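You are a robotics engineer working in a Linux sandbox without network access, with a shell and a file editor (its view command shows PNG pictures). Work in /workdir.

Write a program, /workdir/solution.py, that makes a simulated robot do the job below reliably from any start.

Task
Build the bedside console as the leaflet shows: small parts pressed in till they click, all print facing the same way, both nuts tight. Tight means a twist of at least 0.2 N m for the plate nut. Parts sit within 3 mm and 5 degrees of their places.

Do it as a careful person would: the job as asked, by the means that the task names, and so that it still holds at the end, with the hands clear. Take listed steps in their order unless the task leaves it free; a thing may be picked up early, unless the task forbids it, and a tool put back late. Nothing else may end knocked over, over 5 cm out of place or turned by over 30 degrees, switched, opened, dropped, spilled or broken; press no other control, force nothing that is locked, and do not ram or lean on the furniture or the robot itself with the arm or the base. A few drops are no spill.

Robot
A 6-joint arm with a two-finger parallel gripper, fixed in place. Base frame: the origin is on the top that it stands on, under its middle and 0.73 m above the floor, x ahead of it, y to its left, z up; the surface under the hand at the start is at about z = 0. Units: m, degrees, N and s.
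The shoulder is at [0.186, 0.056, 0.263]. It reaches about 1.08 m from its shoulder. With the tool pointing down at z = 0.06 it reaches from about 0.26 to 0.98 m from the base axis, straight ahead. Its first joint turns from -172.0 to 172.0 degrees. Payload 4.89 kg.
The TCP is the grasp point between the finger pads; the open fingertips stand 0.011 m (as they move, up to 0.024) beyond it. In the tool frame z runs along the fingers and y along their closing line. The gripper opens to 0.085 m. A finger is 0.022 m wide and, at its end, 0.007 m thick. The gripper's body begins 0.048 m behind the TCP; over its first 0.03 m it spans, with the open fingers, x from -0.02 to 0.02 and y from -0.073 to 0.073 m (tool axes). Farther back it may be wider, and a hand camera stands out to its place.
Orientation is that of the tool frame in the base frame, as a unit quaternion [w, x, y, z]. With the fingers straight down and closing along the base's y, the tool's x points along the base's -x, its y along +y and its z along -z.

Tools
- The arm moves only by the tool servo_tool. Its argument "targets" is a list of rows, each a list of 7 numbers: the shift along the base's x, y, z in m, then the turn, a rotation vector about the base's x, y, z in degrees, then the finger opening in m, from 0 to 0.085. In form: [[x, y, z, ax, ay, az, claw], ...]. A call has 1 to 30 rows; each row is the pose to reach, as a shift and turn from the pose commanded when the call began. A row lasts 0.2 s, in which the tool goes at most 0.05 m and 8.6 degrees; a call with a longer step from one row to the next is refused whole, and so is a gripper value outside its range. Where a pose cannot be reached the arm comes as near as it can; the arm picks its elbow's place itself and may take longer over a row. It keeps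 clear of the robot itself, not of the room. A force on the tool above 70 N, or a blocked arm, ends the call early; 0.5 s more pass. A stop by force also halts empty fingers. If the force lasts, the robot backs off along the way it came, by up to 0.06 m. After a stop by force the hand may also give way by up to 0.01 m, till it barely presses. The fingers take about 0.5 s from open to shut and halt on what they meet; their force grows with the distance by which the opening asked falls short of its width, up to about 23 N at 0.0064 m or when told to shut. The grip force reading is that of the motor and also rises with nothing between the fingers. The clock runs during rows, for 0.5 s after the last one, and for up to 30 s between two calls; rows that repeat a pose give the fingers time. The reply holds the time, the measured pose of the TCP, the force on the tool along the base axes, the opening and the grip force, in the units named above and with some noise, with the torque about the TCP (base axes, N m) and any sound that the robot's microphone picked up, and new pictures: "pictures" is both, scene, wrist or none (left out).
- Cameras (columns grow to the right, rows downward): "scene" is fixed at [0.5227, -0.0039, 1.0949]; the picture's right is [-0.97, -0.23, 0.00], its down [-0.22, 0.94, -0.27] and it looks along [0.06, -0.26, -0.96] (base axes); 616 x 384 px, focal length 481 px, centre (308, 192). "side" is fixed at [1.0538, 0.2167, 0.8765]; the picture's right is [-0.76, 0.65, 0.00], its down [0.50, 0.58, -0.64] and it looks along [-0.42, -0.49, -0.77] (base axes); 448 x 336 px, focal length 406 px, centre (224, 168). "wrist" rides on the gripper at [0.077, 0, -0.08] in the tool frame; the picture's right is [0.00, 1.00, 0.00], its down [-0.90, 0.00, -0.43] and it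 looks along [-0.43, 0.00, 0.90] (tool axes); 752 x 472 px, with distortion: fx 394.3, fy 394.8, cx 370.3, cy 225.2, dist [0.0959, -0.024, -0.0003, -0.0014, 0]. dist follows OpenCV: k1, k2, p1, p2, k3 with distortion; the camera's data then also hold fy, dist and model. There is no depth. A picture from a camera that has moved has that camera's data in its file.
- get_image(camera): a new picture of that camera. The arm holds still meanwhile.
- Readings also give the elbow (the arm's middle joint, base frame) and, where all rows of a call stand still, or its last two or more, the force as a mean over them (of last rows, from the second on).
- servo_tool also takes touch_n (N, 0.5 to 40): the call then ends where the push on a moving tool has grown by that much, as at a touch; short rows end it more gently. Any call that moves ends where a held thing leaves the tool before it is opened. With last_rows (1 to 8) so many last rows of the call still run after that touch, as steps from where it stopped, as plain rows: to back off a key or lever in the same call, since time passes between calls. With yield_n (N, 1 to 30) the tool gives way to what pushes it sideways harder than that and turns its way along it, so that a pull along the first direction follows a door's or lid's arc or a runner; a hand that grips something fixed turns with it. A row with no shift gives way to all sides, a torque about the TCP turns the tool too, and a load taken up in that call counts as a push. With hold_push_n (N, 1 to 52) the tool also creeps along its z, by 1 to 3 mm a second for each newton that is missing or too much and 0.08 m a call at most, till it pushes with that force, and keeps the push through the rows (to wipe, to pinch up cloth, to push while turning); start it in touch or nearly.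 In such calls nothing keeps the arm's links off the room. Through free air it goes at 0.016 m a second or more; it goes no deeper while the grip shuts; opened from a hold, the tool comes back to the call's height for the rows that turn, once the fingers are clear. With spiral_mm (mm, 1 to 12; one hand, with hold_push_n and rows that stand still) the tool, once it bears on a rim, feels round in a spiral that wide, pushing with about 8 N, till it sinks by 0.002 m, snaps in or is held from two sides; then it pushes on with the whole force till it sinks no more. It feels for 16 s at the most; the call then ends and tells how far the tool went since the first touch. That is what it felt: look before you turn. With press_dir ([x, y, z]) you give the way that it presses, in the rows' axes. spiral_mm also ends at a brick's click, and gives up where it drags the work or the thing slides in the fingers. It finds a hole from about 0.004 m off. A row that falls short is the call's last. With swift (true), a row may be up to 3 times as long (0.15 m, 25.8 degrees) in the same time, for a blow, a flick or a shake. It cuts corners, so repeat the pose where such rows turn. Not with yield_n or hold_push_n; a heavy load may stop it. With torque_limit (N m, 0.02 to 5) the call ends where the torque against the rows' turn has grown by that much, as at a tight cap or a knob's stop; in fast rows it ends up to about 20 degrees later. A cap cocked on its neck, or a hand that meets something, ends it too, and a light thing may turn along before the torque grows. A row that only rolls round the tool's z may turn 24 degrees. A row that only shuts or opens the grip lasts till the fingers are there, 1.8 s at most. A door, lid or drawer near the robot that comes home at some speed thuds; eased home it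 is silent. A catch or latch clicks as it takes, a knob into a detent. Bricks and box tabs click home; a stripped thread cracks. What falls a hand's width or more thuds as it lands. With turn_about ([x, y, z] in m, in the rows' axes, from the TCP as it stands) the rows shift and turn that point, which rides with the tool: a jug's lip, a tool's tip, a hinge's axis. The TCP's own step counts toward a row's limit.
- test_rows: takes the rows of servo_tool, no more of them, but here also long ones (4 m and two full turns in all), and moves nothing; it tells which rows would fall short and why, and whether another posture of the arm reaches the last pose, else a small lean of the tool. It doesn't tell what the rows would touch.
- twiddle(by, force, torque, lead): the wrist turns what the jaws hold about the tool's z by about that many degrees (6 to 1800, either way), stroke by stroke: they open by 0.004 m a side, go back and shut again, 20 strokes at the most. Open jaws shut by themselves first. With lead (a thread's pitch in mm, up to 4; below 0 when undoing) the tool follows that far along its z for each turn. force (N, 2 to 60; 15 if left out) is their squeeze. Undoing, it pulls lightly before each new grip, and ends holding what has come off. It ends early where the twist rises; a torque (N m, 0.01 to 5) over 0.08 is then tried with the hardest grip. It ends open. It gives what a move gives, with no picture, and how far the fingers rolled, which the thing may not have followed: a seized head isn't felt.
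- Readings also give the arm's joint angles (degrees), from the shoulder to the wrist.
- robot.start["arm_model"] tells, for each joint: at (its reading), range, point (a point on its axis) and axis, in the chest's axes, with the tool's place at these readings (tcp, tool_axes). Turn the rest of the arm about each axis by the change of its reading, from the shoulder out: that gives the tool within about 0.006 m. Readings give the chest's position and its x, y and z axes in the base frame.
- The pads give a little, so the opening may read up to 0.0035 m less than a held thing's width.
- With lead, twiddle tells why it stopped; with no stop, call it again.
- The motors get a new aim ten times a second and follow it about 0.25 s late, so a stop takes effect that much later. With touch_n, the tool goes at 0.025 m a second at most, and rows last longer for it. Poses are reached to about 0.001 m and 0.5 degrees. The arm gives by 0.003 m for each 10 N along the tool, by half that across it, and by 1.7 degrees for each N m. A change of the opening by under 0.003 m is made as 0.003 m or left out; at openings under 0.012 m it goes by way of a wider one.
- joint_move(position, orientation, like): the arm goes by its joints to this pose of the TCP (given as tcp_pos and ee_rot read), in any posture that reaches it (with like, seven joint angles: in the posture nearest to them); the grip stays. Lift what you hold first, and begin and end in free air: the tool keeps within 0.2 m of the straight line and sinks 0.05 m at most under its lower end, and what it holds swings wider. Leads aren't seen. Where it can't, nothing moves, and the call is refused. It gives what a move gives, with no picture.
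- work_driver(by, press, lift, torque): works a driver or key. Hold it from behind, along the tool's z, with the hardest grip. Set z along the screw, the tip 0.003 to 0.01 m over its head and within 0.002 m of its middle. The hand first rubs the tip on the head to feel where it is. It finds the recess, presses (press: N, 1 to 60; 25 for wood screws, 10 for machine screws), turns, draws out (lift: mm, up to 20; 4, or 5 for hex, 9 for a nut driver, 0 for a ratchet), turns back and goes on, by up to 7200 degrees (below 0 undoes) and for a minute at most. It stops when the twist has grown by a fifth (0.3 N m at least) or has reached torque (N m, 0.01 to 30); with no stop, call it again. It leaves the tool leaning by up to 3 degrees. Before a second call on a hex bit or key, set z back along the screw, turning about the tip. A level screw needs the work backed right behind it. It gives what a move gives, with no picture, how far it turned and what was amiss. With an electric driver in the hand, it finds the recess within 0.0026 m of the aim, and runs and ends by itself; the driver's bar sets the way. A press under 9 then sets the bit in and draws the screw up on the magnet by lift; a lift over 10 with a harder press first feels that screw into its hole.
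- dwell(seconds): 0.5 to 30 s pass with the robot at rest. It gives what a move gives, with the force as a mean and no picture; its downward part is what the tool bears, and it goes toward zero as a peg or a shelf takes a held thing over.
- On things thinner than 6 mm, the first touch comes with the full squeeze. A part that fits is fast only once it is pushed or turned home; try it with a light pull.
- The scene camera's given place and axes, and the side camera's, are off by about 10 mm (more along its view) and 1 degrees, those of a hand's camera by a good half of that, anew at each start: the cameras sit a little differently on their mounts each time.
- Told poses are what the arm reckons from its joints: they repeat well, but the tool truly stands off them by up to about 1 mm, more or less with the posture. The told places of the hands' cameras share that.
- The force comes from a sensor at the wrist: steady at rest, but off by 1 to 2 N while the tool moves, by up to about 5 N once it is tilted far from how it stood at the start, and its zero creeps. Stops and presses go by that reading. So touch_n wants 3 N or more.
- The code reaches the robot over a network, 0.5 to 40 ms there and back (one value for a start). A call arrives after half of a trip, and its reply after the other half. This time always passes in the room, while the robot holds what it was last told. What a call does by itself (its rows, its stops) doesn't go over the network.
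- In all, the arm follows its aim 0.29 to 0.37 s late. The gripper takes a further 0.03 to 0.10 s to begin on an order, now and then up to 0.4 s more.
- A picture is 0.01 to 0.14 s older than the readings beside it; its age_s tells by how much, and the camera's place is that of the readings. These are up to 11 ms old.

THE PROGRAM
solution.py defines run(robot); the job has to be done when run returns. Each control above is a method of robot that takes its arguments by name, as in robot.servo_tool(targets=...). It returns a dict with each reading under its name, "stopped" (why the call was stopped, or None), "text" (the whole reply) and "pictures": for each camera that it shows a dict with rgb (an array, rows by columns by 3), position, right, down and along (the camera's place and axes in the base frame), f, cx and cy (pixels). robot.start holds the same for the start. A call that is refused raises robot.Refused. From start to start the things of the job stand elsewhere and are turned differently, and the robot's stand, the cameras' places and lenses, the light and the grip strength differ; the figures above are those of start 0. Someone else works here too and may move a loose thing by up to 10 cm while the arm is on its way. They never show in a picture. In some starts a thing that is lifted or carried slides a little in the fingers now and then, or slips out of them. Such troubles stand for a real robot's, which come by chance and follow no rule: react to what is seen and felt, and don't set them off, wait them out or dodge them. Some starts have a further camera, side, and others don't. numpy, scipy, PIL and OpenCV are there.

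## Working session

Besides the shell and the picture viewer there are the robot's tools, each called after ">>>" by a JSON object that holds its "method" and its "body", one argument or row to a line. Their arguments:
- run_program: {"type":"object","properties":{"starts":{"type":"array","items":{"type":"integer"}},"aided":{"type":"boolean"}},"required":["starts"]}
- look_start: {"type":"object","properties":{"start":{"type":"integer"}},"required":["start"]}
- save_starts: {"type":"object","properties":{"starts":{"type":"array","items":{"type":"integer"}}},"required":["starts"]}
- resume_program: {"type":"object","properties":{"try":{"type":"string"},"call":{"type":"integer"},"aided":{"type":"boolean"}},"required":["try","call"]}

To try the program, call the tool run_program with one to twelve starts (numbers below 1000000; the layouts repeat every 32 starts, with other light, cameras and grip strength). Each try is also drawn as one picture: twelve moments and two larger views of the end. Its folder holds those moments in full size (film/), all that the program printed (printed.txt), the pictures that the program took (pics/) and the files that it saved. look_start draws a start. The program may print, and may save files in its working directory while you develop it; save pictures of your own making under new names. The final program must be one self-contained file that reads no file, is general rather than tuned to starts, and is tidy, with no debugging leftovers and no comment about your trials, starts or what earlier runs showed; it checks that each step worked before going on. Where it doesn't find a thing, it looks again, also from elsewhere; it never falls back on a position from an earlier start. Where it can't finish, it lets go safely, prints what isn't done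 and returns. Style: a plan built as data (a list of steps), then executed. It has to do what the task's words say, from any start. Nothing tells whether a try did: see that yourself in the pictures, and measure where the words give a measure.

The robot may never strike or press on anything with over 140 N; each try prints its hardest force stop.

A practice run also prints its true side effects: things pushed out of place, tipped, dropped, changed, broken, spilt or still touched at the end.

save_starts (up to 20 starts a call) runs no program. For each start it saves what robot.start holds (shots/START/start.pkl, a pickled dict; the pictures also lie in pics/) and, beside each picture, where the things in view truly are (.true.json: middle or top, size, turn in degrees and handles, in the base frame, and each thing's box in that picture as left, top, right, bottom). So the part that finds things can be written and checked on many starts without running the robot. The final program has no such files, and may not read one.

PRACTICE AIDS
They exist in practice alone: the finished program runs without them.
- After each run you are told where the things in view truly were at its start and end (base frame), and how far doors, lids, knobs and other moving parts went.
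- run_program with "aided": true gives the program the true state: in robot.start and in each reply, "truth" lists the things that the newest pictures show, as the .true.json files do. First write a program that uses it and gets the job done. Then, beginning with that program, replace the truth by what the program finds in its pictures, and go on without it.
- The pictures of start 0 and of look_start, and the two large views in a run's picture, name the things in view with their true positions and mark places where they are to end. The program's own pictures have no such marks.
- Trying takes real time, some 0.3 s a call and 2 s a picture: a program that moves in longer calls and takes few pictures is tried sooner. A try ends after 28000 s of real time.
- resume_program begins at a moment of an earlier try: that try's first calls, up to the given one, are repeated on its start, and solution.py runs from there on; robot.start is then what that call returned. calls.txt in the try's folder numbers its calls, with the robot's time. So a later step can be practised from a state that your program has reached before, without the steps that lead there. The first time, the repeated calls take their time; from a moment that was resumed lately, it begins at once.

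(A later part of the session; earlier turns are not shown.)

```bash
cd /workdir && cat src/g_work.py
```

```text
# ---------------------------------------------------------------- grips

STEEPEST = 70       # the most that the tool leans, in degrees


@dataclass
class Grip:
    """A way to hold a part: the tool's pose in the part's axes, the width between the fingers,
    and how much of that is lost as they shut and turn the part square."""
    pose: np.ndarray
    width: float
    cost: float = 0.0
    askew: float = 0.0

    def load(self, kind):
        """Balls round the held part, in the tool's axes."""
        return balls_in(placed(inverse(self.pose), kind.boxes))

    def slant(self, pose):
        """How far the tool leans when the part has this pose."""
        return 180 - tilt_of(pose @ self.pose)


def pinch(kind, x, y, turn, width, lean=0.0, cost=0.0):
    """A grip from above at a place on a part, given in mm, with the tool turned and leaning."""
    slant = np.radians(abs(lean))
    tips = 5 + 11 * np.sin(slant) if lean else kind.grip
    hold = max(tips, 0.65 * min(kind.size[2], 26))
    back = finger_length(width * MM) - (hold - tips) / np.cos(slant) * MM
    tool = tool_pose(np.array([x, y, hold]) * MM, turn, lean) @ frame(z=-back)
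    return Grip(tool, width * MM, cost)


def straight_grips(kind):
    """The grips with which a part can be mounted."""
    width, depth, _ = kind.size
    if kind is SURROUND:
        return [pinch(kind, x, y, turn, 9.5, cost=abs(x) / 20)
                for x in (0, -6, 6) for y in (-63.3, 63.3) for turn in (0, 180)]
    if kind is PLATE:
        return [pinch(kind, 0, 2, turn, 8) for turn in (0, 180)]
    if not kind.symmetry:
        return [pinch(kind, 0, 0, turn, width) for turn in range(0, 360, 20)]
    return [pinch(kind, 0, 0, turn, width if turn % 180 else depth, cost=0.3 * bool(turn % 180))
            for turn in (0, 90, 180, 270)]


def edge_grips(kind):
    """The grips with which a large part can be moved out of an awkward place."""
    if kind is SURROUND:
        places = ([(x, y, 0, 9.5) for x in (0, -60, 60, -110, 110) for y in (-63.3, 63.3)]
                  + [(x, 0, 90, 9.5) for x in (-145.3, 145.3)])
    else:
        places = [(x, 2, 0, 8) for x in (0, -18, 18, -34, 34)]
    return [pinch(kind, x, y, turn + half, across, lean, abs(x) / 100)
            for x, y, turn, across in places for half in (0, 180)
            for lean in (0, 15, -15, 30, -30, 45, -45)]


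def square_tools(kind, up):
    """The tool's orientations, as steep as can be, that close squarely on a small part."""
    if kind.symmetry:
        lines = list(np.eye(3))
    elif abs(up[2]) > 0.9:
        lines = [frame(yaw=turn)[:3, 0] for turn in range(0, 180, 20)]
    else:
        lines = [unit(np.cross(up, UP)), UP]
    for closing in lines + [-closing for closing in lines]:
        if abs(closing @ up) < 0.9:
            down, tool = unit((closing @ up) * closing - up), np.eye(4)
            tool[:3, :3] = np.c_[np.cross(closing, down), closing, down]
            yield tool


def body_grips(kind, pose):
    """The grips on a small part, whichever way it lies: at its middle or at the corner that is
    nearest to the hand, and square to its faces or askew."""
    up, body = pose[2, :3], np.array([*kind.size[:2], kind.top]) * MM
    outer = body + 2 * (kind.size[2] - kind.top) * MM * UP
    skews = (0, 12, -12, 24, -24) if kind.symmetry and np.abs(up).max() > 0.998 else (0,)
    grips = []
    for square, skew, lean in itertools.product(square_tools(kind, up), skews, range(-63, 64, 9)):
        leaning = square @ pitched(lean)
        tool = twist([0, 0, 0, *np.radians(skew) * up]) @ leaning
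        across = np.linalg.norm(square[:3, 1] * body)
        spanned = np.linalg.norm(tool[:3, 1] * outer, 1 if kind.symmetry else 2)
        inset = 7 * MM + across / 2 * np.tan(np.radians(abs(skew)))
        corner = np.maximum(body / 2 - inset, 0) if kind.symmetry else 3 * MM * UP
        corner = corner * np.sign(np.round(-leaning[:3, 2], 1))
        for cost, shift, tips in ((0, 0, 5), (0.4, 0, 0), (0.6, corner, 5), (1.2, corner, 0)):
            held = frame(*kind.centre + shift) @ tool @ frame(z=tips * MM - finger_length(across))
            grips.append(Grip(held, spanned, cost + abs(skew) / 12 + abs(square[2, 1]), spanned - across))
    return [grip for grip in grips if grip.slant(pose) < STEEPEST]


def next_grips(kind, rest):
    """The grips with which a part that lies so can be mounted, or else stood up."""
    if not tilt_of(rest):
        return straight_grips(kind)
    return [grip for grip in body_grips(kind, rest)
            if not grip.cost and abs(grip.slant(np.eye(4)) - 45) < 1]


def turned_alike(a, b):
    """Whether two poses of the tool put the fingers in much the same way."""
    turn = inverse(a) @ b
    return tilt_of(turn) < 8 and abs(wrap(2 * yaw_of(turn))) < 70


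def varied(ways, count):
    """The first few ways, passing over those that are much like several earlier ones."""
    chosen = []
    for way in ways:
        if len(chosen) < count and sum(turned_alike(way[1].pose, other[1].pose) for other in chosen) < 3:
            chosen.append(way)
    return chosen


# ---------------------------------------------------------------- taking and putting down

class Hand:
    """Takes parts, carries them and puts them down."""

    def __init__(self, arm, bench):
        self.arm, self.bench = arm, bench
        self.held = self.grip = None
        self.misses = []    # the tool's poses in grips that have failed

    def room_at(self, part, pose, grip, spare):
        """The least gap to other things while the hand comes to a part at a pose, open by
        `spare` more than its width, and shuts on it."""
        obstacles, tool = self.bench.obstacles(part), pose @ grip.pose
        opened, shut = (hand_balls(round(grip.width + more, 3)) for more in (spare, 0))
        room = room_for(tool, opened, obstacles)
        if room > 0:
            room = min(room, room_for(tool, shut, obstacles),
                       *(room_for(tool @ frame(z=-back), opened, obstacles) for back in (0.02, 0.045, 0.08)))
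        return room

    def ways_to_take(self, part, pose, grips):
        """The grips that have room at a pose, each with its cost and its opening."""
        ways = []
        for grip in grips:
            for spare in (0.016, 0.01, 0.006):
                room = self.room_at(part, pose, grip, spare)
                if room > 0.002 or room < -0.01:
                    break
            if room > 0.0005:
                tool = pose @ grip.pose
                misses = sum(distance(tool, miss) < 0.02 and turned_alike(tool, miss) for miss in self.misses)
                cost = (grip.cost + grip.slant(pose) / 40 + 60 * (0.016 - spare)
                        + 200 * max(0, 0.006 - room) + misses)
                ways.append((cost, grip, grip.width + spare))
        return sorted(ways, key=lambda way: way[0])

    def can_carry(self, part, grip, start, goal):
        balls = np.vstack([hand_balls(round(grip.width, 3)), grip.load(part.kind)])
        return any(route(start @ grip.pose, goal @ frame(yaw=turn) @ grip.pose, balls,
                         self.bench.obstacles(part)) for turn in (0, 180)[:1 + (part.kind is SURROUND)])

    def ways_to_mount(self, part, pose, seat):
        """Grip, opening and final pose for each way from a pose to the seat, the best first."""
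        kind, ways = part.kind, []
        if tilt_of(pose) > 3:
            return []
        for cost, grip, opening in self.ways_to_take(part, pose, straight_grips(kind)):
            tool = pose @ grip.pose
            if kind.large and not self.can_carry(part, grip, pose, raised(seat, 0.05)):
                continue
            for turn in range(0, 360, kind.symmetry or 45):
                final = seat @ frame(yaw=turn)
                room = self.room_at(part, raised(final, 0.008 * (kind is NUT)), grip, 0.004)
                if room > (-0.002 if kind is SURROUND else 0):
                    rolls = posture(tool)[1], posture(final @ grip.pose)[1]
                    ways.append((cost + 200 * max(0, 0.005 - room) + abs(rolls[1] - rolls[0]) / 600
                                 + max(0, max(map(abs, rolls)) - 155) / 20, grip, opening, final))
        return [way[1:] for way in sorted(ways, key=lambda way: way[0])]

    def missed(self, part, tool, text):
        """A trouble after which the part has to be sought again and another grip is preferred."""
        self.misses.append(tool)
        part.lose(part.pose)
        return Trouble(text)

    def grasp(self, part, grip, opening):
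        """Looks at a part from close by and grips it; False if there is no way there."""
        arm, planned = self.arm, part.pose
        tool = planned @ grip.pose
        if not self.bench.travel(tool @ frame(z=-0.08), beyond=[tool]):
            return False
        arm.set_fingers(max(opening, 0.06))
        self.bench.review(part)
        if self.bench.lost() or not alike(part.kind, part.pose, planned):
            raise Trouble("things are not where they were")
        tool, arm.opening = part.pose @ grip.pose, opening
        above = tool @ frame(z=-(max(part.kind.size[2], 30) + 4) * MM)
        arm.follow(line(arm.aim, above, 0.015) + [above])
        arm.settle(above, 0.8 * MM, 0.8)
        if arm.feel(tool, 6):
            raise self.missed(part, tool, "the fingers met something on their way down")
        arm.settle(tool, 0.8 * MM, 0.8)
        arm.set_fingers(0)
        if not -0.0036 - grip.askew < arm.width - grip.width < 0.002:
            arm.set_fingers(opening)
            raise self.missed(part, tool, "the fingers did not close on it as they should")
        self.held, self.grip, arm.sounds = part, Grip(grip.pose, arm.width), ""
        return True

    def is_empty(self):
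        return self.arm.width < 0.004 or self.arm.opening > 0

    def held_pose(self):
        return self.arm.pose @ inverse(self.grip.pose)

    def feel(self, goal, force):
        """Goes gently toward a goal with the held part; tells whether something was in the way."""
        touched = self.arm.feel(goal, force)
        if self.is_empty():
            raise Trouble("it slipped out of the fingers")
        return touched

    def is_fast(self):
        """Tries with a light pull whether the held part is fast on the console."""
        start, pose = self.arm.aim, self.held_pose()
        if (pose[2, 3] > STUD_TOP * MM
                or not overlaps(self.held.kind, pose, placed(self.bench.chassis, CHASSIS_BOXES[:1]))
                or not self.feel(raised(start, 0.014), 5)):
            return False
        self.arm.send(line(self.arm.aim, start, 0.004))
        return True

    def carry(self, pose):
        """Carries the held part to a pose."""
        kind = self.held.kind
        if not self.bench.travel(pose @ self.grip.pose, self.grip.load(kind), self.held,
                                 0.5 if kind.large else 0.85):
            raise Trouble("there is no way to carry it")

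    def release(self, pose, spare=0.005):
        """Lets go of the held part, which stays at a pose, and draws the hand back."""
        self.held.pose, self.held = pose, None
        self.arm.set_fingers(self.grip.width + spare)
        self.withdraw()

    def withdraw(self):
        arm = self.arm
        arm.send(line(arm.aim, arm.aim @ frame(z=-0.03), 0.007))
        above = lifted(arm.aim, arm.aim[2, 3] + 0.04)
        if above is not None:
            arm.go(above)

    def let_go(self):
        """Lets go of the held part, which then has to be sought again."""
        part = self.held
        part.lose(self.held_pose())
        self.release(None, 0.008)

    def lower_and_leave(self, expected=None):
        """Lowers the held part till it touches and leaves it there, in an expected pose or not."""
        for _ in range(4):
            height = apply(self.held_pose(), self.held.kind.hull)[:, 2].min() - self.bench.chassis[2, 3]
            if height < -0.002 or self.feel(raised(self.arm.aim, -min(height + 0.003, 0.1)), 4):
                break
        if expected is None:
            self.let_go()
        else:
            self.release(expected, 0.01)

    def set_down(self, pose, certain=False):
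        """Carries the held part to a pose on the table and leaves it there."""
        self.carry(raised(pose, 0.022))
        self.lower_and_leave(pose if certain else None)

    def free_places(self, part, rest, near, keep_free):
        """Poses in which a part lies at ease on the table, the nearest to a pose first."""
        x, y = np.mgrid[-0.36:0.37:0.03, -0.3:0.13:0.03]
        spots = apply(self.bench.chassis, np.c_[x.ravel(), y.ravel(), 0 * x.ravel()])
        obstacles, body = self.bench.obstacles(part) + list(keep_free), balls_in(part.kind.boxes)
        turns = sorted(range(-180, 180, 30), key=abs)
        for spot in sorted(spots, key=lambda spot: np.linalg.norm(spot - near[:3, 3])):
            if 0.38 < bearing(frame(*spot))[1] < 0.8 and clearance(np.array([[*spot, 0.03]]), obstacles) > 0:
                for turn in turns:
                    place = frame(*spot, yaw_of(near) + turn) @ rest
                    if clearance(balls_at(place, body), obstacles) > 0.028:
                        yield place

    def place_for(self, part, pose, grip, rest, keep_free=()):
        """A free place to which the hand can take a part from a pose to leave it lying so, and
        where there is room for the next grip; None if there is none."""
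        if room_for(from_polar(0, 0.6, 0, -heading(rest @ grip.pose), 180, 0) @ rest @ grip.pose,
                    hand_balls(round(grip.width + 0.01, 3)), []) < 0.002:
            return None
        grips = next_grips(part.kind, rest)
        places = (place for place in itertools.islice(self.free_places(part, rest, pose, keep_free), 400)
                  if self.room_at(part, place, grip, 0.01) > 0.002
                  and any(self.room_at(part, place, later, 0.01) > 0.004 for later in grips))
        return next((place for place in itertools.islice(places, 12)
                     if self.can_carry(part, grip, pose, raised(place, 0.022))), None)

    def move_aside(self, part, keep_free=()):
        """Puts a part on a free place of the table, upright if the hand can turn it so far."""
        kind, upright = part.kind, tilt_of(part.pose) < 3
        grips = ([grip for grip in edge_grips(kind) if not grip.cost] if kind.large
                 else body_grips(kind, part.pose))
        ways = self.ways_to_take(part, part.pose, grips)
        for rests in [list(kind.rests())[:1]] + [list(kind.rests())[1:5]] * (not (kind.large or upright)):
            able = [(cost + grip.slant(rest) / 40 + max(grip.slant(rest) - 45, 0) / 10, grip, opening, rest)
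                    for cost, grip, opening in ways for rest in rests if grip.slant(rest) < STEEPEST]
            for _, grip, opening, rest in varied(sorted(able, key=lambda way: way[0]), 30):
                place = self.place_for(part, part.pose, grip, rest, keep_free)
                if place is not None and self.grasp(part, grip, opening):
                    self.set_down(place, upright and grip.askew < MM)
                    return True
        return False

    def clear_round(self, part):
        """Moves the nearest loose small part out of the way of another."""
        margin = 0.2 if part.kind.large else 0.11
        zone = [(pose, half + margin) for pose, half in placed(part.pose, part.kind.boxes)]
        gaps = {other: clearance(np.array([[*other.pose[:3, 3], 0]]), zone) for other in self.bench.parts
                if other.pose is not None and not (other is part or other.mounted or other.kind.large)}
        return any(self.move_aside(other, zone) for other in sorted(gaps, key=gaps.get) if gaps[other] < 0)

    def slide(self, part, seat):
        """Slides a large part over the table to a place from which it can be mounted."""
        obstacles, body = self.bench.obstacles(part), balls_in(part.kind.boxes)
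        ways = self.ways_to_take(part, part.pose, edge_grips(part.kind))[:12]

        def is_free(pose):
            return ((np.abs(apply(inverse(self.bench.chassis), pose[:3, 3])[:2]) < (0.38, 0.28)).all()
                    and all(clearance(balls_at(raised(pose, z), body), obstacles) > 0.005 for z in (0, 0.07)))

        for length, direction, turn in itertools.product(np.arange(0.03, 0.25, 0.02), range(0, 360, 10),
                                                         (0, 15, -15)):
            place = frame(*apply(frame(yaw=direction), [length, 0, 0])) @ part.pose @ frame(yaw=turn)
            if not (is_free(place) and self.ways_to_mount(part, place, seat)):
                continue
            for _, grip, opening in ways:
                balls = np.vstack([hand_balls(round(opening, 3)), grip.load(part.kind)])
                if (all(room_for(raised(pose, 0.004) @ grip.pose, balls, obstacles) > 0
                        for pose in line(part.pose, place, 0.01, 2)) and self.grasp(part, grip, opening)):
                    self.arm.follow([pose @ grip.pose for pose in line(part.pose, place, 0.01, 2)])
                    self.lower_and_leave(place)
                    return True
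        return False

    def take(self, part, seat):
        """Takes a part so that it can go on its seat and gives the pose in which it is to end;
        or, if it lies too awkwardly for that, puts it in a better place and gives None."""
        for grip, opening, final in self.ways_to_mount(part, part.pose, seat)[:12]:
            if self.can_carry(part, grip, part.pose, raised(final, 0.04)) and self.grasp(part, grip, opening):
                return final
        on_table = part.pose[2, 3] < 0.005 and tilt_of(part.pose) < 3
        if (part.kind.large and on_table and self.slide(part, seat) or self.move_aside(part)
                or self.clear_round(part)):
            return None
        part.lose(part.pose)
        raise Trouble("no grip reaches it")

    def recover(self):
        """Gets the hand empty and clear after something has gone wrong."""
        part = self.held
        if part and not self.is_empty() and not self.is_fast():
            place = self.place_for(part, self.held_pose(), self.grip, np.eye(4))
            with contextlib.suppress(Trouble):
                if place is not None and self.grip.slant(place) < STEEPEST:
                    self.carry(raised(place, 0.022))
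            if not self.is_empty():
                self.lower_and_leave()
        if self.held:
            self.let_go()
        elif self.arm.aim[2, 3] < 0.1:
            self.withdraw()
```

```bash
cd /workdir && cat src/h_mount.py src/i_plan.py; cat tmp/x_dev.py tmp/x_drops.py mkres.py build.py
```

```text
# ---------------------------------------------------------------- mounting

PITCH = 1.25 * MM       # of the studs' thread
STROKE = 300            # degrees that the wrist turns a nut in one go
NUT_GRIP = 9.4 * MM     # fingertips over the plate: above the switches, below the nut's dome
TIGHT, SAFELY_TIGHT = 0.23, 0.3     # N m


class Fitter(Hand):
    """Mounts the held part; a final pose is given in the chassis's axes."""

    def misfit(self, text):
        """A trouble after which the console has to be measured again."""
        self.bench.console_lost = True
        return Trouble(text)

    def height_over(self, goal):
        return self.held_pose()[2, 3] - goal[2, 3]

    def line_up(self, final, height):
        """Carries the held part over its seat, unless it is fast there already; gives its final
        pose in the room."""
        goal = self.bench.chassis @ final
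        if self.is_fast():
            if not alike(self.held.kind, raised(goal, self.height_over(goal)), self.held_pose()):
                raise self.misfit("it is stuck")
            return goal
        self.carry(raised(goal, height))
        self.bench.track_console(placed(self.held_pose(), self.held.kind.boxes))
        if self.bench.console_lost:
            raise Trouble("the console is not where it was")
        goal = self.bench.chassis @ final
        self.arm.settle(raised(goal, height) @ self.grip.pose)
        return goal

    def sink(self, goal, height, force):
        """Lowers the held part to a height over its final pose, or till it touches."""
        if self.height_over(goal) > height:
            self.feel(raised(goal, height) @ self.grip.pose, force)

    def leave_mounted(self, goal, look):
        """Lets go of the held part on its seat, and looks how it lies if that is asked for."""
        part = self.held
        self.release(goal)
        if look and not self.bench.lies_at(part, goal):
            part.lose(goal)
            raise self.misfit("it does not lie on its seat")
        part.mounted = True

    def press_in(self, final):
        """Presses the held part home till it clicks."""
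        goal = self.line_up(final, 0.03)
        self.sink(goal, 0.01, 4)
        for force in (28, 36):
            self.arm.push(force, spiral_mm=3)
            if self.is_empty():
                raise Trouble("it slipped out of the fingers")
            if "snap" in self.arm.sounds:
                return self.leave_mounted(goal, look=False)
        if not self.is_fast():
            raise self.misfit("it did not click")
        return self.leave_mounted(goal, look=True)

    def lay_on(self, final):
        """Lowers the held part over what stands on the chassis."""
        goal = self.line_up(final, (STUD_TOP + 12) * MM - final[2, 3])
        self.sink(goal, -0.004, 5)
        if self.height_over(goal) > 1.2 * MM:
            self.arm.push(8, spiral_mm=2)
        self.leave_mounted(goal, look=True)

    def roll(self, goal, degrees, pace, **options):
        """Goes to a pose close by while the tool rolls by so much about its own axis."""
        start, unrolled = self.arm.aim, goal @ frame(yaw=-degrees)
        shares = np.linspace(0, 1, int(abs(degrees) / pace) + 3)[1:]
        return self.arm.send([between(start, unrolled, share) @ frame(yaw=share * degrees)
                              for share in shares], **options)

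    def wrist(self):
        return self.arm.reply["joint angles"][-1]

    def wind_back(self, goal, height, back):
        """Turns the wrist back by so many degrees, with the TCP at a height over a stud."""
        arm = self.arm
        start = tool_pose((*goal[:2, 3], height), heading(arm.pose))
        if distance(arm.aim, start) > 4 * MM:
            arm.go(start, 0.01)
        start = start @ frame(yaw=-back)
        stopped = self.roll(start, -back, 22)
        if stopped:
            raise Trouble(stopped)
        arm.settle(start, 0.6 * MM, 3)

    def turn_nut(self, descent=0.0):
        """Turns the held nut through the rest of a stroke; tells whether it has come to bear."""
        stroke = STROKE / 2 - self.wrist()
        return self.roll(self.arm.aim @ frame(z=descent, yaw=stroke), stroke, 11, torque_limit=0.08)

    def start_thread(self, goal):
        """Sets the held nut on its stud and gives it the first stroke."""
        self.wind_back(goal, self.arm.aim[2, 3], self.wrist() + STROKE / 2)
        self.sink(goal @ frame(yaw=yaw_of(self.held_pose()) - yaw_of(goal)), 0.011, 4)
        self.arm.push(8, spiral_mm=3)
        self.turn_nut(PITCH * STROKE / 360)
        if self.is_empty():
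            raise Trouble("it slipped out of the fingers")

    def feel_plate(self, goal):
        """Touches the plate with the open fingers, between a nut's neighbours; gives its height."""
        arm = self.arm
        arm.set_fingers(self.grip.width + 0.009)
        back = (yaw_of(self.bench.chassis) + 95 - heading(arm.pose)) % 180
        self.wind_back(goal, goal[2, 3] + 0.013 + finger_length(arm.width),
                       back if self.wrist() - back > -160 else back - 180)
        touched = arm.feel(raised(arm.aim, -0.018), 3)
        level = arm.pose[2, 3] - finger_length(arm.width)
        if not touched or abs(level - goal[2, 3]) > 4 * MM:
            raise self.misfit("the plate was not felt beside it")
        return level

    def grip_again(self, goal, level):
        """Takes a new grip on a nut for a whole stroke, lower down if the fingers only find its
        dome; gives the torque reading at no load."""
        arm = self.arm
        for lower in (0, 0.8 * MM, 1.6 * MM):
            if not arm.opening:
                arm.set_fingers(self.grip.width + 0.009)
            self.wind_back(goal, level + NUT_GRIP - lower + finger_length(self.grip.width),
                           self.wrist() + STROKE / 2)
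            zero = arm.torque[2]
            arm.set_fingers(0)
            if abs(arm.width - self.grip.width) < 0.002:
                return zero
            if self.is_empty():
                break
        self.let_go()
        raise self.misfit("it is not on its stud")

    def tighten(self, zero):
        """Turns a seated nut on in small steps, in the end with the fingers slipping over its
        facets; gives the most torque that it has taken."""
        most = 0.0
        for _ in range(24):
            self.roll(self.arm.aim @ frame(yaw=4), 4, 7)
            most = max(most, self.arm.torque[2] - zero)
            if most > SAFELY_TIGHT or self.arm.width < self.grip.width - 0.002:
                break
        return most

    def screw_on(self, final):
        """Sets the held nut on its stud, runs it down and tightens it."""
        goal = self.line_up(final, 0.028)
        if self.height_over(goal) > 0.02:
            self.start_thread(goal)
        level, bears = self.feel_plate(goal), False
        for _ in range(13):
            zero = self.grip_again(goal, level)
            if bears and self.tighten(zero) > TIGHT:
                return self.leave_mounted(goal, look=True)
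            bears = self.turn_nut()
        raise self.misfit("it does not get tight")

    def carry_out(self, step, part):
        """Mounts a part, starting over whenever something goes wrong."""
        troubled = False
        for _ in range(12):
            try:
                if troubled:
                    self.recover()
                troubled = False
                if self.bench.lost() or self.bench.console_lost:
                    self.bench.search()
                if part.pose is None:
                    raise Trouble("it was not found")
                final = self.take(part, self.bench.chassis @ step.seat)
                if final is not None:
                    return step.action(self, inverse(self.bench.chassis) @ final)
            except Trouble as trouble:
                print(f"{part.kind.name}: {trouble}")
                troubled = True
        raise Failure(f"the {part.kind.name} could not be mounted")


# ---------------------------------------------------------------- the plan

@dataclass
class Step:
    action: callable
    kind: Kind
    x: float        # the seat on the chassis, in mm
    y: float
    z: float

    @property
    def seat(self):
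        return frame(self.x * MM, self.y * MM, self.z * MM)


def plug(kind, socket=None):
    return Step(Fitter.press_in, kind, *SOCKETS[socket or kind.name][:2], DECK)


PLAN = [
    plug(FUSE), plug(BATTERY),
    plug(RELAY, "left relay"), plug(RELAY, "right relay"),
    plug(CLOCK), plug(CHARGER),
    plug(WHITE), plug(BLUE),
    plug(RED), plug(GREEN),
    plug(DIMMER),
    Step(Fitter.lay_on, SURROUND, 0, 0, DECK),
    Step(Fitter.lay_on, PLATE, 0, 0, 42),
    Step(Fitter.press_in, CAP, *SOCKETS["dimmer module"][:2], 51),
    Step(Fitter.screw_on, NUT, -STUD_X, 0, 45),
    Step(Fitter.screw_on, NUT, STUD_X, 0, 45),
]


def run(robot):
    arm = Arm(robot)
    bench = Bench(arm, [step.kind for step in PLAN])
    fitter = Fitter(arm, bench)
    try:
        bench.survey(bench.calibrate())
        for step, part in zip(PLAN, bench.parts):
            fitter.carry_out(step, part)
    except (Failure, robot.Refused) as failure:
        print(f"Stopped: {failure}")
    for _ in range(3):
        with contextlib.suppress(Trouble):
            fitter.recover()
            fitter.withdraw()
            break
    missing = [part.kind.name for part in bench.parts if not part.mounted]
    print("Not done: " + ", ".join(missing) if missing else "The console is built.")
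import pickle, time, base64, traceback
OUT=[]; CHECK={}
SKIP=('stops so far','chest','elbow','joint','truth','tcp_pos','ee_rot','torque','contact_force','grasp_force','clock','grip_width','mean force')
def six(T): return np.r_[T[:3,3]*1e3,turn_between(np.eye(4),T)].round(1).tolist()
LOG=open('log.txt','w')
def log(*a): print(*a,file=LOG,flush=True)
_print=print
def print(*a,**k):
    _print(*a,**k)
    if 'file' not in k: _print('>>',*a,file=LOG,flush=True)
class Spy:
    def __init__(s,robot,n=0): s.r=robot; s.start=robot.start; s.Refused=robot.Refused; s.n=n; s.truth=robot.start.get('truth',[]); s.tag=''; s.hook=None
    def __getattr__(s,name):
        def call(**kw):
            if s.hook: kw=s.hook(name,kw) or kw
            r=getattr(s.r,name)(**kw); s.n+=1
            extra=' | '.join(l for l in r['text'].split('\n') if not l.startswith(SKIP))
            opts={k:v for k,v in kw.items() if k not in('targets','pictures')}
            if name=='test_rows':
                if r.get('would fall short'): log('   #%d short:'%s.n,r['would fall short'][:110])
            elif extra or (opts and 'touch_n' not in opts): log('   #%d'%s.n,list(opts.values()),'t',r.get('clock'),'z',r.get('tcp_pos',[0]*3)[2],'F',r.get('contact_force'),'Tz',r['torque'][2],'w',r.get('grip_width'),extra.replace('the commanded pose','c.p.').replace('the tool went since the first touch','went').replace('; c.p. is now the measured one','').replace("; c.p. now lies on the row's line, as far along as the tool got",'').replace('the force on the tool changed by as much as was asked','touch').replace('it sank and bears again, or is held from two sides','sank')[:200])
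            if r.get('pictures'):
                s.truth=r.get('truth',[]); q=dict(r); q['n']=s.n; q['tag']=s.tag
                q['pictures']={k:dict(p,rgb=cv2.imencode('.png',np.asarray(p['rgb'],np.uint8))[1]) for k,p in r['pictures'].items()}; OUT.append(q)
            return r
        return call
def true_off(spy,name,height,sym,pose):
    T=[t for t in spy.truth if t['name']==name]
    if not T or pose is None: return None
    c=apply(pose,[0,0,height*MM/2]); t=min(T,key=lambda t:np.linalg.norm(c-t['centre'])); sy=sym or 1
    return ((c-t['centre'])*1e3).round(1).tolist(),round(float((yaw_of(pose)-t['yaw']+sy/2)%sy-sy/2),1),'tilt',round(float(tilt_of(pose))),t.get('tilt')
def off_of(spy,kind,pose): return true_off(spy,kind.name,kind.size[2],kind.symmetry,pose)
def state(bench): return dict(chassis=bench.chassis,mount=bench.mount,leaflet=bench.leaflet,white=bench.white,parts=[(p.kind.name,None if p.pose is None else p.pose.copy(),p.mounted,p.last_seen) for p in bench.parts])
def checkpoint(spy,bench): CHECK[spy.n]=state(bench)
def restore(bench,S):
    bench.chassis,bench.mount,bench.leaflet,bench.white=S['chassis'],S['mount'],S['leaflet'],S['white']
    for p,(_,pose,m,*rest) in zip(bench.parts,S['parts']): p.pose,p.mounted,p.last_seen=pose,m,(rest or [None])[0]
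def save(bench,name='out.pkl'):
    pickle.dump(dict(out=OUT,check=CHECK,**state(bench)),open(name,'wb'))
def wrap_method(obj,name,before=None,after=None):
    f=getattr(obj,name)
    def g(*a,**k):
        if before: before(*a,**k)
        r=f(*a,**k)
        if after: after(r,*a,**k)
        return r
    setattr(obj,name,g)
def instrument(robot):
    spy=Spy(robot,RESUME[0] if RESUME else 0); arm=Arm(spy); bench=Bench(arm,[s.kind for s in PLAN]); w=Fitter(arm,bench)
    global examine
    ex=examine; last=[]
    def examine(*a,**k): r=ex(*a,**k); last.append(r); return r
    def tag(t): spy.tag=t
    def pre_review(p): last.clear(); tag(p.kind.name+' look')
    wrap_method(bench,'review',pre_review,lambda r,p:(log('  review #%d'%spy.n,round(float(max(s.merit for s in last if s.kind is p.kind)),2),[(s.kind.name[:7],round(float(s.merit),2)) for s in last if s.kind is not p.kind],off_of(spy,p.kind,p.pose)),tag('')))
    def pre_seek(p,near,turns): last.clear(); tag(p.kind.name+' seek%d'%spy.n); SEEKS[spy.tag]=(near,state(bench))
    wrap_method(bench,'seek',pre_seek,lambda r,p,near,turns:(log('  seek #%d'%spy.n,p.kind.name,r,[(round(float(s.merit),2),round(s.weight),round(tilt_of(s.pose))) for s in sorted(last[-13:],key=lambda s:-s.weight)[:3]],off_of(spy,p.kind,p.pose if r else near),'at',r and six(inverse(bench.chassis)@p.pose)[:3]),tag('')))
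    wrap_method(bench,'search',lambda:(checkpoint(spy,bench),log('  search #%d'%spy.n,[p.kind.name for p in bench.lost()])))
    wrap_method(bench,'track_console',lambda *a:tag('track'),lambda *a:tag(''))
    wrap_method(bench,'fit_console',None,lambda r,*a:log('  console',round(float(r[1]),2),r[2],np.round(six(inverse(bench.chassis)@r[0]),1)[[0,1,5]]))
    wrap_method(w,'grasp',None,lambda r,p,g,o:log('  grasp #%d'%spy.n,r,'slant',round(g.slant(p.pose)),'w',g.width,arm.width,'grip N',arm.reply['grasp_force']))
    gr=w.grasp
    def grasp(p,g,o):
        try: return gr(p,g,o)
        except Trouble: log('  failed grasp #%d'%spy.n,'slant',round(g.slant(gr_pose[0])),'w',round(g.width,4),'askew',round(g.askew,4),'shut',shut[-1:],'r',round(bearing(gr_pose[0])[1],2)); raise
    gr_pose=[None]; shut=[]; w.grasp=grasp
    wrap_method(w,'grasp',lambda p,g,o:(gr_pose.__setitem__(0,p.pose),shut.clear()))
    wrap_method(arm,'set_fingers',None,lambda r,o:o or shut.append(arm.width))
    wrap_method(w,'move_aside',None,lambda r,*a:log('  moved aside',r)); wrap_method(w,'slide',None,lambda r,*a:log('  slid',r))
    wrap_method(w,'sink',None,lambda r,goal,*a:log('  sunk to',round((w.held_pose()[2,3]-goal[2,3])*1e3,1)))
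    wrap_method(w,'feel_plate',None,lambda r,goal:log('  level',round((r-goal[2,3])*1e3,1))); wrap_method(w,'tighten',None,lambda r,z:log('  tightened',round(r,2)))
    wrap_method(w,'is_fast',None,lambda r:r and log('  is fast'))
    wrap_method(bench,'lies_at',None,lambda r,p,goal:log('  lies',r,round(float(last[-1].merit),2),six(inverse(goal)@last[-1].pose),off_of(spy,p.kind,goal)))
    wrap_method(w,'release',lambda pose,*a:pose is not None and log('  release',np.round(six(inverse(pose)@w.held_pose()),1)[:3],'Tz',arm.torque[2]))
    def post(r,step,part):
        if 0: s=last[-1]; log('  laid',round(float(s.merit),2),six(inverse(part.pose)@s.pose),off_of(spy,part.kind,part.pose))
    wrap_method(w,'carry_out',lambda step,part:(checkpoint(spy,bench),log('==',part.kind.name,spy.n,arm.reply['clock'])),post)
    return spy,arm,bench,w
SEEKS={}; CHECK['seeks']=SEEKS
def run(robot):
    spy,arm,bench,w=instrument(robot); t=time.time()
    try:
        if RESUME: restore(bench,RESUME[1])
        else:
            bench.survey(bench.calibrate()); log('explored',arm.reply['clock'],len(OUT),'lost',[p.kind.name for p in bench.lost()])
        if 'setup' in globals(): setup(spy,arm,bench,w)
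        for step,part in zip(PLAN,bench.parts):
            if not part.mounted: w.carry_out(step,part)
        print('DONE')
    except Exception:
        print(traceback.format_exc()[-300:])
    finally:
        save(bench); print('calls',spy.n,arm.reply['clock'],round(time.time()-t))
def setup(spy,arm,bench,w):
    rng=np.random.default_rng(int(abs(bench.chassis[0,3])*1e6)); done=set(); armed=[0]
    line_up,follow,carry_out=w.line_up,arm.follow,w.carry_out
    def lu(final,h):
        armed[0]=id(w.held) not in done; done.add(id(w.held))
        try: return line_up(final,h)
        finally: armed[0]=0
    def fo(poses):
        if not armed[0]: return follow(poses)
        armed[0]=0; k=max(3,int(len(poses)*rng.uniform(0.45,1.0))); P=poses[:k]
        while len(P)>22:
            if arm.send(P[:15]): raise Trouble('real stop')
            P=P[15:]
        rows=arm.rows(P)
        for r in rows[-2:]: r[6]=min(0.085,arm.width+0.012)
        r=arm.read(spy.servo_tool(targets=rows)); arm.aim=arm.pose if r['stopped'] else P[-1]; arm.set_fingers(0)
        raise Trouble('DROP at %s w %.3f'%(six(inverse(bench.chassis)@w.held_pose())[:3],arm.width))
    def co(step,part):
        try: carry_out(step,part)
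        except Failure as e:
            print('FAILED',e); w.recover()
            if part.pose is None: part.pose=frame(5,5,0)
    w.line_up,arm.follow,w.carry_out=lu,fo,co
"""mkres.py RUN CALL -> tmp/x_state.py ; no args: fresh start"""
import sys,pickle,base64
if len(sys.argv)<3: open('/workdir/tmp/x_state.py','w').write('RESUME=None\n'); sys.exit()
D=pickle.load(open(f'/workdir/runs/{sys.argv[1]}/out.pkl','rb')); n=int(sys.argv[2])
S=D.get('check',{}).get(n) or {k:D[k] for k in ('chassis','mount','leaflet','white','parts')}
print('checkpoint' if n in D.get('check',{}) else 'final state', [k for k in D.get('check',{}) if k!='seeks'])
open('/workdir/tmp/x_state.py','w').write('RESUME=(%d,pickle.loads(base64.b64decode(%r)))\n'%(n,base64.b64encode(pickle.dumps(S))))
import sys,glob
parts=[open(f).read() for f in sorted(glob.glob('/workdir/src/[a-y]_*.py'))]
extra=[open(f).read() for f in sys.argv[1:]]
open('/workdir/solution.py','w').write(''.join(parts)+''.join('\n\n'+e for e in extra))
```

```bash
cd /workdir && cat tmp/t26.py tmp/t40.py tmp/t41.py; cat tmp/brief.py tmp/brief2.py; cat dev.py | head -60
```

```text
exec(open('/workdir/dev.py').read())
# offline planner check over layouts
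import os
CH=pickle.load(open('tmp/chposes.pkl','rb'))
class FakeArm:
    width=0.085
    def can_reach(s,p): return True
class Sim(Fitter):
    def grasp(s,part,grip,opening):
        tool=part.pose@grip.pose; start=raised(s.bench.chassis,0.15)@pitched(180); start=tool_pose(start[:3,3],bearing(start)[0])
        if route(start,tool@frame(z=-0.08),hand_balls(0.05),s.bench.obstacles()) is None: s.note.append('noway'); return False
        s.held,s.grip=part,grip; s.note.append('%s%d/%d%s'%(part.kind.name[-3:],grip.slant(part.pose)+.5,(opening-grip.width)*1e3+.5,'K' if grip.askew else '')); return True
    def set_down(s,pose,c=0): s.held.pose=pose; s.note.append('aside')
    def lower_and_leave(s,e): s.note.append("slid%d"%(distance(e,s.held.pose)*1e3)); s.held.pose=e
for k in map(int,sys.argv[1:]) if len(sys.argv)>1 else range(32):
    t0=time.time(); arm=FakeArm(); b=Bench(arm,[s.kind for s in PLAN]); w=Sim(arm,b); x,y,a=CH[k]; b.chassis=frame(x,y,0,np.degrees(a)); T=truth_of(k)
    L=[t for t in T if t['name']=='leaflet']; b.leaflet=frame(*L[0]['centre'][:2],0,yaw_of(b.chassis))@frame(y=-0.066) if L else b.chassis@frame(y=0.232)
    def follow(poses): w.slidto=poses[-1]@inverse(w.grip.pose)
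    arm.follow=follow; out=[]
    for p in b.parts:
        c=[t for t in T if t['name']==p.kind.name]
        if c: p.pose=frame(*c[0]['centre'][:2],0,c[0]['yaw']); T.remove(c[0])
        else: out.append('UNSEEN '+p.kind.name)
    for s,p in zip(PLAN,b.parts):
        w.note=[]; t1=time.time()
        if p.pose is not None:
            at=p.pose
            try:
                for _ in range(5):
                    f=w.take(p,b.chassis@s.seat)
                    if f is not None: break
            except Trouble as e: w.note.append('FAIL %s r%.2f'%(np.round(six(inverse(b.chassis)@at)[:2]),bearing(at)[1]))
            if not(len(w.note)==1 and w.note[0].endswith('0/16')) or time.time()-t1>6: out.append(','.join(w.note[:-1] if w.note[-1].endswith('0/16') else w.note).replace(',aside','').replace('noway,','n')+(' %.0fs'%(time.time()-t1) if time.time()-t1>4 else ''))
        p.pose,p.mounted=b.chassis@s.seat,True
    print(k,'%.0fs'%(time.time()-t0),'; '.join(out),flush=True)
exec(open('/workdir/dev.py').read())
class FakeArm:
    width=0.085
    def can_reach(s,p): return True
def bench_of(S):
    b=Bench(FakeArm(),[s.kind for s in PLAN]); b.chassis,b.mount,b.leaflet,b.white=S['chassis'],S['mount'],S['leaflet'],S['white']
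    for p,(_,pose,m,ls) in zip(b.parts,S['parts']): p.pose,p.mounted,p.last_seen=pose,m,ls
    return b
_D={}
def run_of(run):
    if run not in _D: _D.clear(); _D[run]=pickle.load(open(f'/workdir/runs/{run}/out.pkl','rb'))
    return _D[run]
def shots_of(run,tag,mount):
    out=[]
    for r in run_of(run)['out']:
        if r['tag']==tag:
            q=dict(r); q['pictures']={k:dict(p,rgb=cv2.imdecode(p['rgb'],1)) for k,p in r['pictures'].items()}; s=mkshot(q,mount); s.n=r['n']; s.truth=r.get('truth',[]); out.append(s)
    return out
def seek_of(run,n):
    D=run_of(run); tag=max((t for t in D['check']['seeks'] if int(t.split('seek')[1])<n),key=lambda t:int(t.split('seek')[1]))
    near,S=D['check']['seeks'][tag]; b=bench_of(S); return b,KINDS[tag.split(' seek')[0]],near,shots_of(run,tag,b.mount)
def upaxis(pose): u=pose[2,:3]; k=np.abs(u).argmax(); return '+-'[int(u[k]<0)]+'xyz'[k]+'%d'%np.degrees(np.arccos(abs(u[k])))
if __name__=='__main__':
  ims=[]
  for n in (1127,1162):
    b,kind,near,shots=seek_of('027_start27',n); close=shots[3:]; ground=Ground(frame(*near[:2,3],b.chassis[2,3]),b.low_things()); cover=b.cover()
    wide=[examine(kind,g,shots[:3],b.white,cover,FREE) for g in likely_poses(kind,near,0.045,shots[:3],b.white,ground)]; best=max(wide,key=lambda s:s.weight)
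    F=[examine(kind,g,close,b.white,cover,FREE) for g in likely_poses(kind,best.pose,0.01,close,b.white,ground)]; F.sort(key=lambda s:-s.weight)
    print(n,[(upaxis(s.pose),round(yaw_of(s.pose)),round(s.merit,2),round(s.weight),round(ground.gap(kind,s.pose[None])[0]*1e3,1)) for s in F])
    ims.append(np.hstack([overlay(s,kind.edges,F[0].pose,scale=2,half=70) for s in close]))
  cv2.imwrite('tmp/m1.png',np.vstack(ims))
__name__='x'
exec(open('/workdir/tmp/t40.py').read())
def found(run,n):
    b,kind,near,shots=seek_of(run,n); close=shots[3:] or shots; ground=Ground(frame(*near[:2,3],b.chassis[2,3]),b.low_things()); cover=b.cover()
    wide=[examine(kind,g,shots[:3],b.white,cover,FREE) for g in likely_poses(kind,near,0.045,shots[:3],b.white,ground)]; best=max(wide,key=lambda s:s.weight)
    F=[examine(kind,g,close,b.white,cover,FREE) for g in likely_poses(kind,best.pose,0.01,close,b.white,ground)]; F.sort(key=lambda s:-s.weight)
    p=next(p for p in b.parts if p.kind is kind and p.pose is None); p.pose=levelled(kind,F[0].pose,ground.table); return b,p
import os
if not os.path.exists('tmp/stuck.pkl'):
    out=[]
    for run,n in (('027_start2',290),('027_start2',1466),('027_start27',284),('027_start27',2137),('027_start2',2475)):
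        b,p=found(run,n); out.append((run,n,dict(chassis=b.chassis,mount=b.mount,leaflet=b.leaflet,white=b.white,parts=[(q.kind.name,q.pose,q.mounted,q.last_seen) for q in b.parts]),b.parts.index(p)))
    pickle.dump(out,open('tmp/stuck.pkl','wb'))
for run,n,S,i in pickle.load(open('tmp/stuck.pkl','rb')):
    b=bench_of(S); p=b.parts[i]; w=Fitter(b.arm,b); kind=p.kind
    ways=w.ways_to_take(p,p.pose,body_grips(kind,p.pose)); rest=np.eye(4)
    able=sorted((way for way in ways if way[1].slant(rest) < STEEPEST),key=lambda way: way[0] + way[1].slant(rest) / 40)
    print(run,n,kind.name,upaxis(p.pose),six(inverse(b.chassis)@p.pose)[:3],'r',round(bearing(p.pose)[1],2),'ways',len(ways),'able',len(able))
    for c,g,o in able[:5]:
        pl=list(itertools.islice(w.free_places(p,rest,p.pose,()),150)); rooms=[w.room_at(p,q,g,0.01) for q in pl]
        print('    ',round(c,2),round(g.slant(p.pose)),round(g.slant(rest)),g.cost,round(g.width,3),len(pl),round(max(rooms)*1e3,1),w.place_for(p,p.pose,g,rest) is not None)
import sys,re,glob
for d in sys.argv[1:]:
  for f in sorted(glob.glob(f'/workdir/runs/{d}*/log.txt')):
    print('\n---',f.split('/')[-2],end=' ')
    for l in open(f):
        l=l.rstrip().replace('; the commanded pose is now the measured one','')
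        if l.startswith('  review'):
            m=float(l.split()[2]); nb=[float(x) for x in re.findall(r"', (0\.\d+)\)",l)]
            if m<0.58 or (nb and min(nb)<0.35): print(' rev',l[9:80],end='')
        elif l.startswith('=='): print(' /'+l[3:8]+l.split()[-2],end='')
        elif l.startswith('  grasp'):
            if l.split()[4]!='0': print(' g'+l.split()[4],end='')
        elif l.startswith('  console'):
            q,c=l.split()[1:3]
            if float(q)<0.55 and int(c)>10: print(' con',q,c,end='')
        elif 'snap' in l or l.startswith(('  release','  sunk','  search','  moved aside True')) or l.endswith('touch') or '[0.08]' in l or 'short:' in l or '[8, 3]' in l or '[8, 2]' in l or (l.startswith('   #') and 'left the tool' in l): pass
        elif l.startswith('  lies True'): print(' L'+l.split()[2],end='')
        elif l.startswith('  level'): print(' lv'+l.split()[1],end='')
        elif l.startswith('  tightened'): print(' T'+l.split()[1],end='')
        elif l.startswith('>>'): print('\n    '+l[:110],end='')
        else: print(' |',l.strip()[:150],end='')
print()
import sys,re,glob
for d in sys.argv[1:]:
  for f in sorted(glob.glob(f'/workdir/runs/{d}*/log.txt')):
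    print('\n---',f.split('/')[-2],end=' '); n=0; lastmsg=None
    for l in open(f):
        l=l.rstrip().replace('; the commanded pose is now the measured one','')
        if l.startswith('=='): print('\n'+l[3:8]+l.split()[-2],end=''); n=0
        elif l.startswith('>> FAILED'): print(' FAILED',end='')
        elif n>9: continue
        elif l.startswith('  seek'):
            m=re.match(r"  seek #(\d+) (.*) (True|False) \[(.*?)\] (.*) at (.*)",l); b=re.findall(r'\((.*?)\)',m[4]); n+=1
            e=re.match(r"\(\[(.*?)\]",m[5]); e=round(sum(float(x)**2 for x in e[1].split(','))**.5) if e else '?'
            print(' S#%s(%s%s e%s)'%(m[1],'' if m[3]=='True' else 'NO ',b[0].replace(' ','') if b else '',e),end='')
        elif l.startswith('  grasp'): print(' g'+(l.split()[4] if 'True' in l else 'X'),end='')
        elif l.startswith('  tightened'): print(' T'+l.split()[1],end='')
        elif l.startswith('  lies False'): print(' !L',end='')
        elif l.startswith('  is fast'): print(' fast',end='')
        elif l.startswith('>>'): n+=1; print(' <'+re.sub(r'\.\d\b','',l.split(': ',1)[-1]).replace('stopped in row','row').replace('the fingers','f.').replace(' w 0.000','')[:42]+'>',end='')
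print()
import sys; sys.path.insert(0,"/workdir")
import glob,pickle,json,time
for f in sorted(glob.glob('/workdir/src/[a-y]_*.py')): exec(compile(open(f).read(),f,'exec'))
from montage import montage
np.set_printoptions(suppress=True,linewidth=170,precision=3)
def gam(i): return (255*(i[:,:,::-1]/255.)**0.6).astype(np.uint8)
def pose_from(r):
    w,x,y,z=unit(np.array(r['ee_rot'],float)); T=np.eye(4)
    from scipy.spatial.transform import Rotation
    T[:3,:3]=Rotation.from_quat([x,y,z,w]).as_matrix(); T[:3,3]=r['tcp_pos']; return T
def mkshot(r,mount=np.eye(4)): return Shot(r['pictures']['wrist'],mount,pose_from(r),r['grip_width'])
def six(T): return np.r_[T[:3,3]*1e3,turn_between(np.eye(4),T)].round(2)
def overlay(shot,edges,pose,own=(),others=(),scale=3,half=80,reach=2):
    tc=inverse(shot.pose)@pose; m=shot.match(edges,tc,reach,list(own)+placed(inverse(pose),others))
    c=shot.project(apply(pose,edges[:,:3].mean(0))).astype(int); rgb=gam(shot.rgb); rgb[shot.free==0,0]//=2
    im=cv2.copyMakeBorder(rgb,half,half,half,half,0); c=np.clip(c,0,[751,471]); im=cv2.resize(im[c[1]:c[1]+2*half,c[0]:c[0]+2*half],None,fx=scale,fy=scale,interpolation=cv2.INTER_CUBIC)
    for u,d,s in zip(shot.pixels(apply(tc,m.points)),m.misses(tc),m.strength):
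        cv2.circle(im,tuple(np.round((u-c+half+0.5)*scale-0.5).astype(int).tolist()),1,(0,255,0) if abs(d)<0.7 and s>0.4 else (0,0,255),-1)
    return im
KINDS={k.name:k for k in (FUSE,BATTERY,RELAY,CLOCK,CHARGER,DIMMER,WHITE,BLUE,RED,GREEN,CAP,NUT,SURROUND,PLATE)}
def truth_of(k):
    seen={}
    for f in glob.glob(f'/workdir/shots/{k%32}/pics/*.true.json'):
        for t in json.load(open(f))['things']: seen[(t['name'],tuple(t['centre']))]=t
    return list(seen.values())
def load(k,run='008'):
    import os
    ch,o=pickle.load(open(f'/workdir/runs/{run}_start{k}/out.pkl','rb')); f=f'/workdir/tmp/cal_{run}_{k}.pkl'
    if not os.path.exists(f):
        shots=[mkshot(r) for r in o[:6]]
        sg=[spot_chassis(s,ch,0.04,range(-4,5,2),0.002) for s in shots]
        c,m,sup=calibrate(shots,[p for _,p in sg]); print(k,np.round([s for s,_ in sg],2),six(c)[:3],round(yaw_of(c),2),six(m),round(sup,2)); pickle.dump((c,m),open(f,'wb'))
    c,m=pickle.load(open(f,'rb'))
    return c,m,[mkshot(r,m) for r in o]
def loadrun(d):
    D=pickle.load(open(f'/workdir/runs/{d}/out.pkl','rb'))
    for r in D['out']:
        for p in r['pictures'].values(): p['rgb']=cv2.imdecode(p['rgb'],1)
    return D
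```

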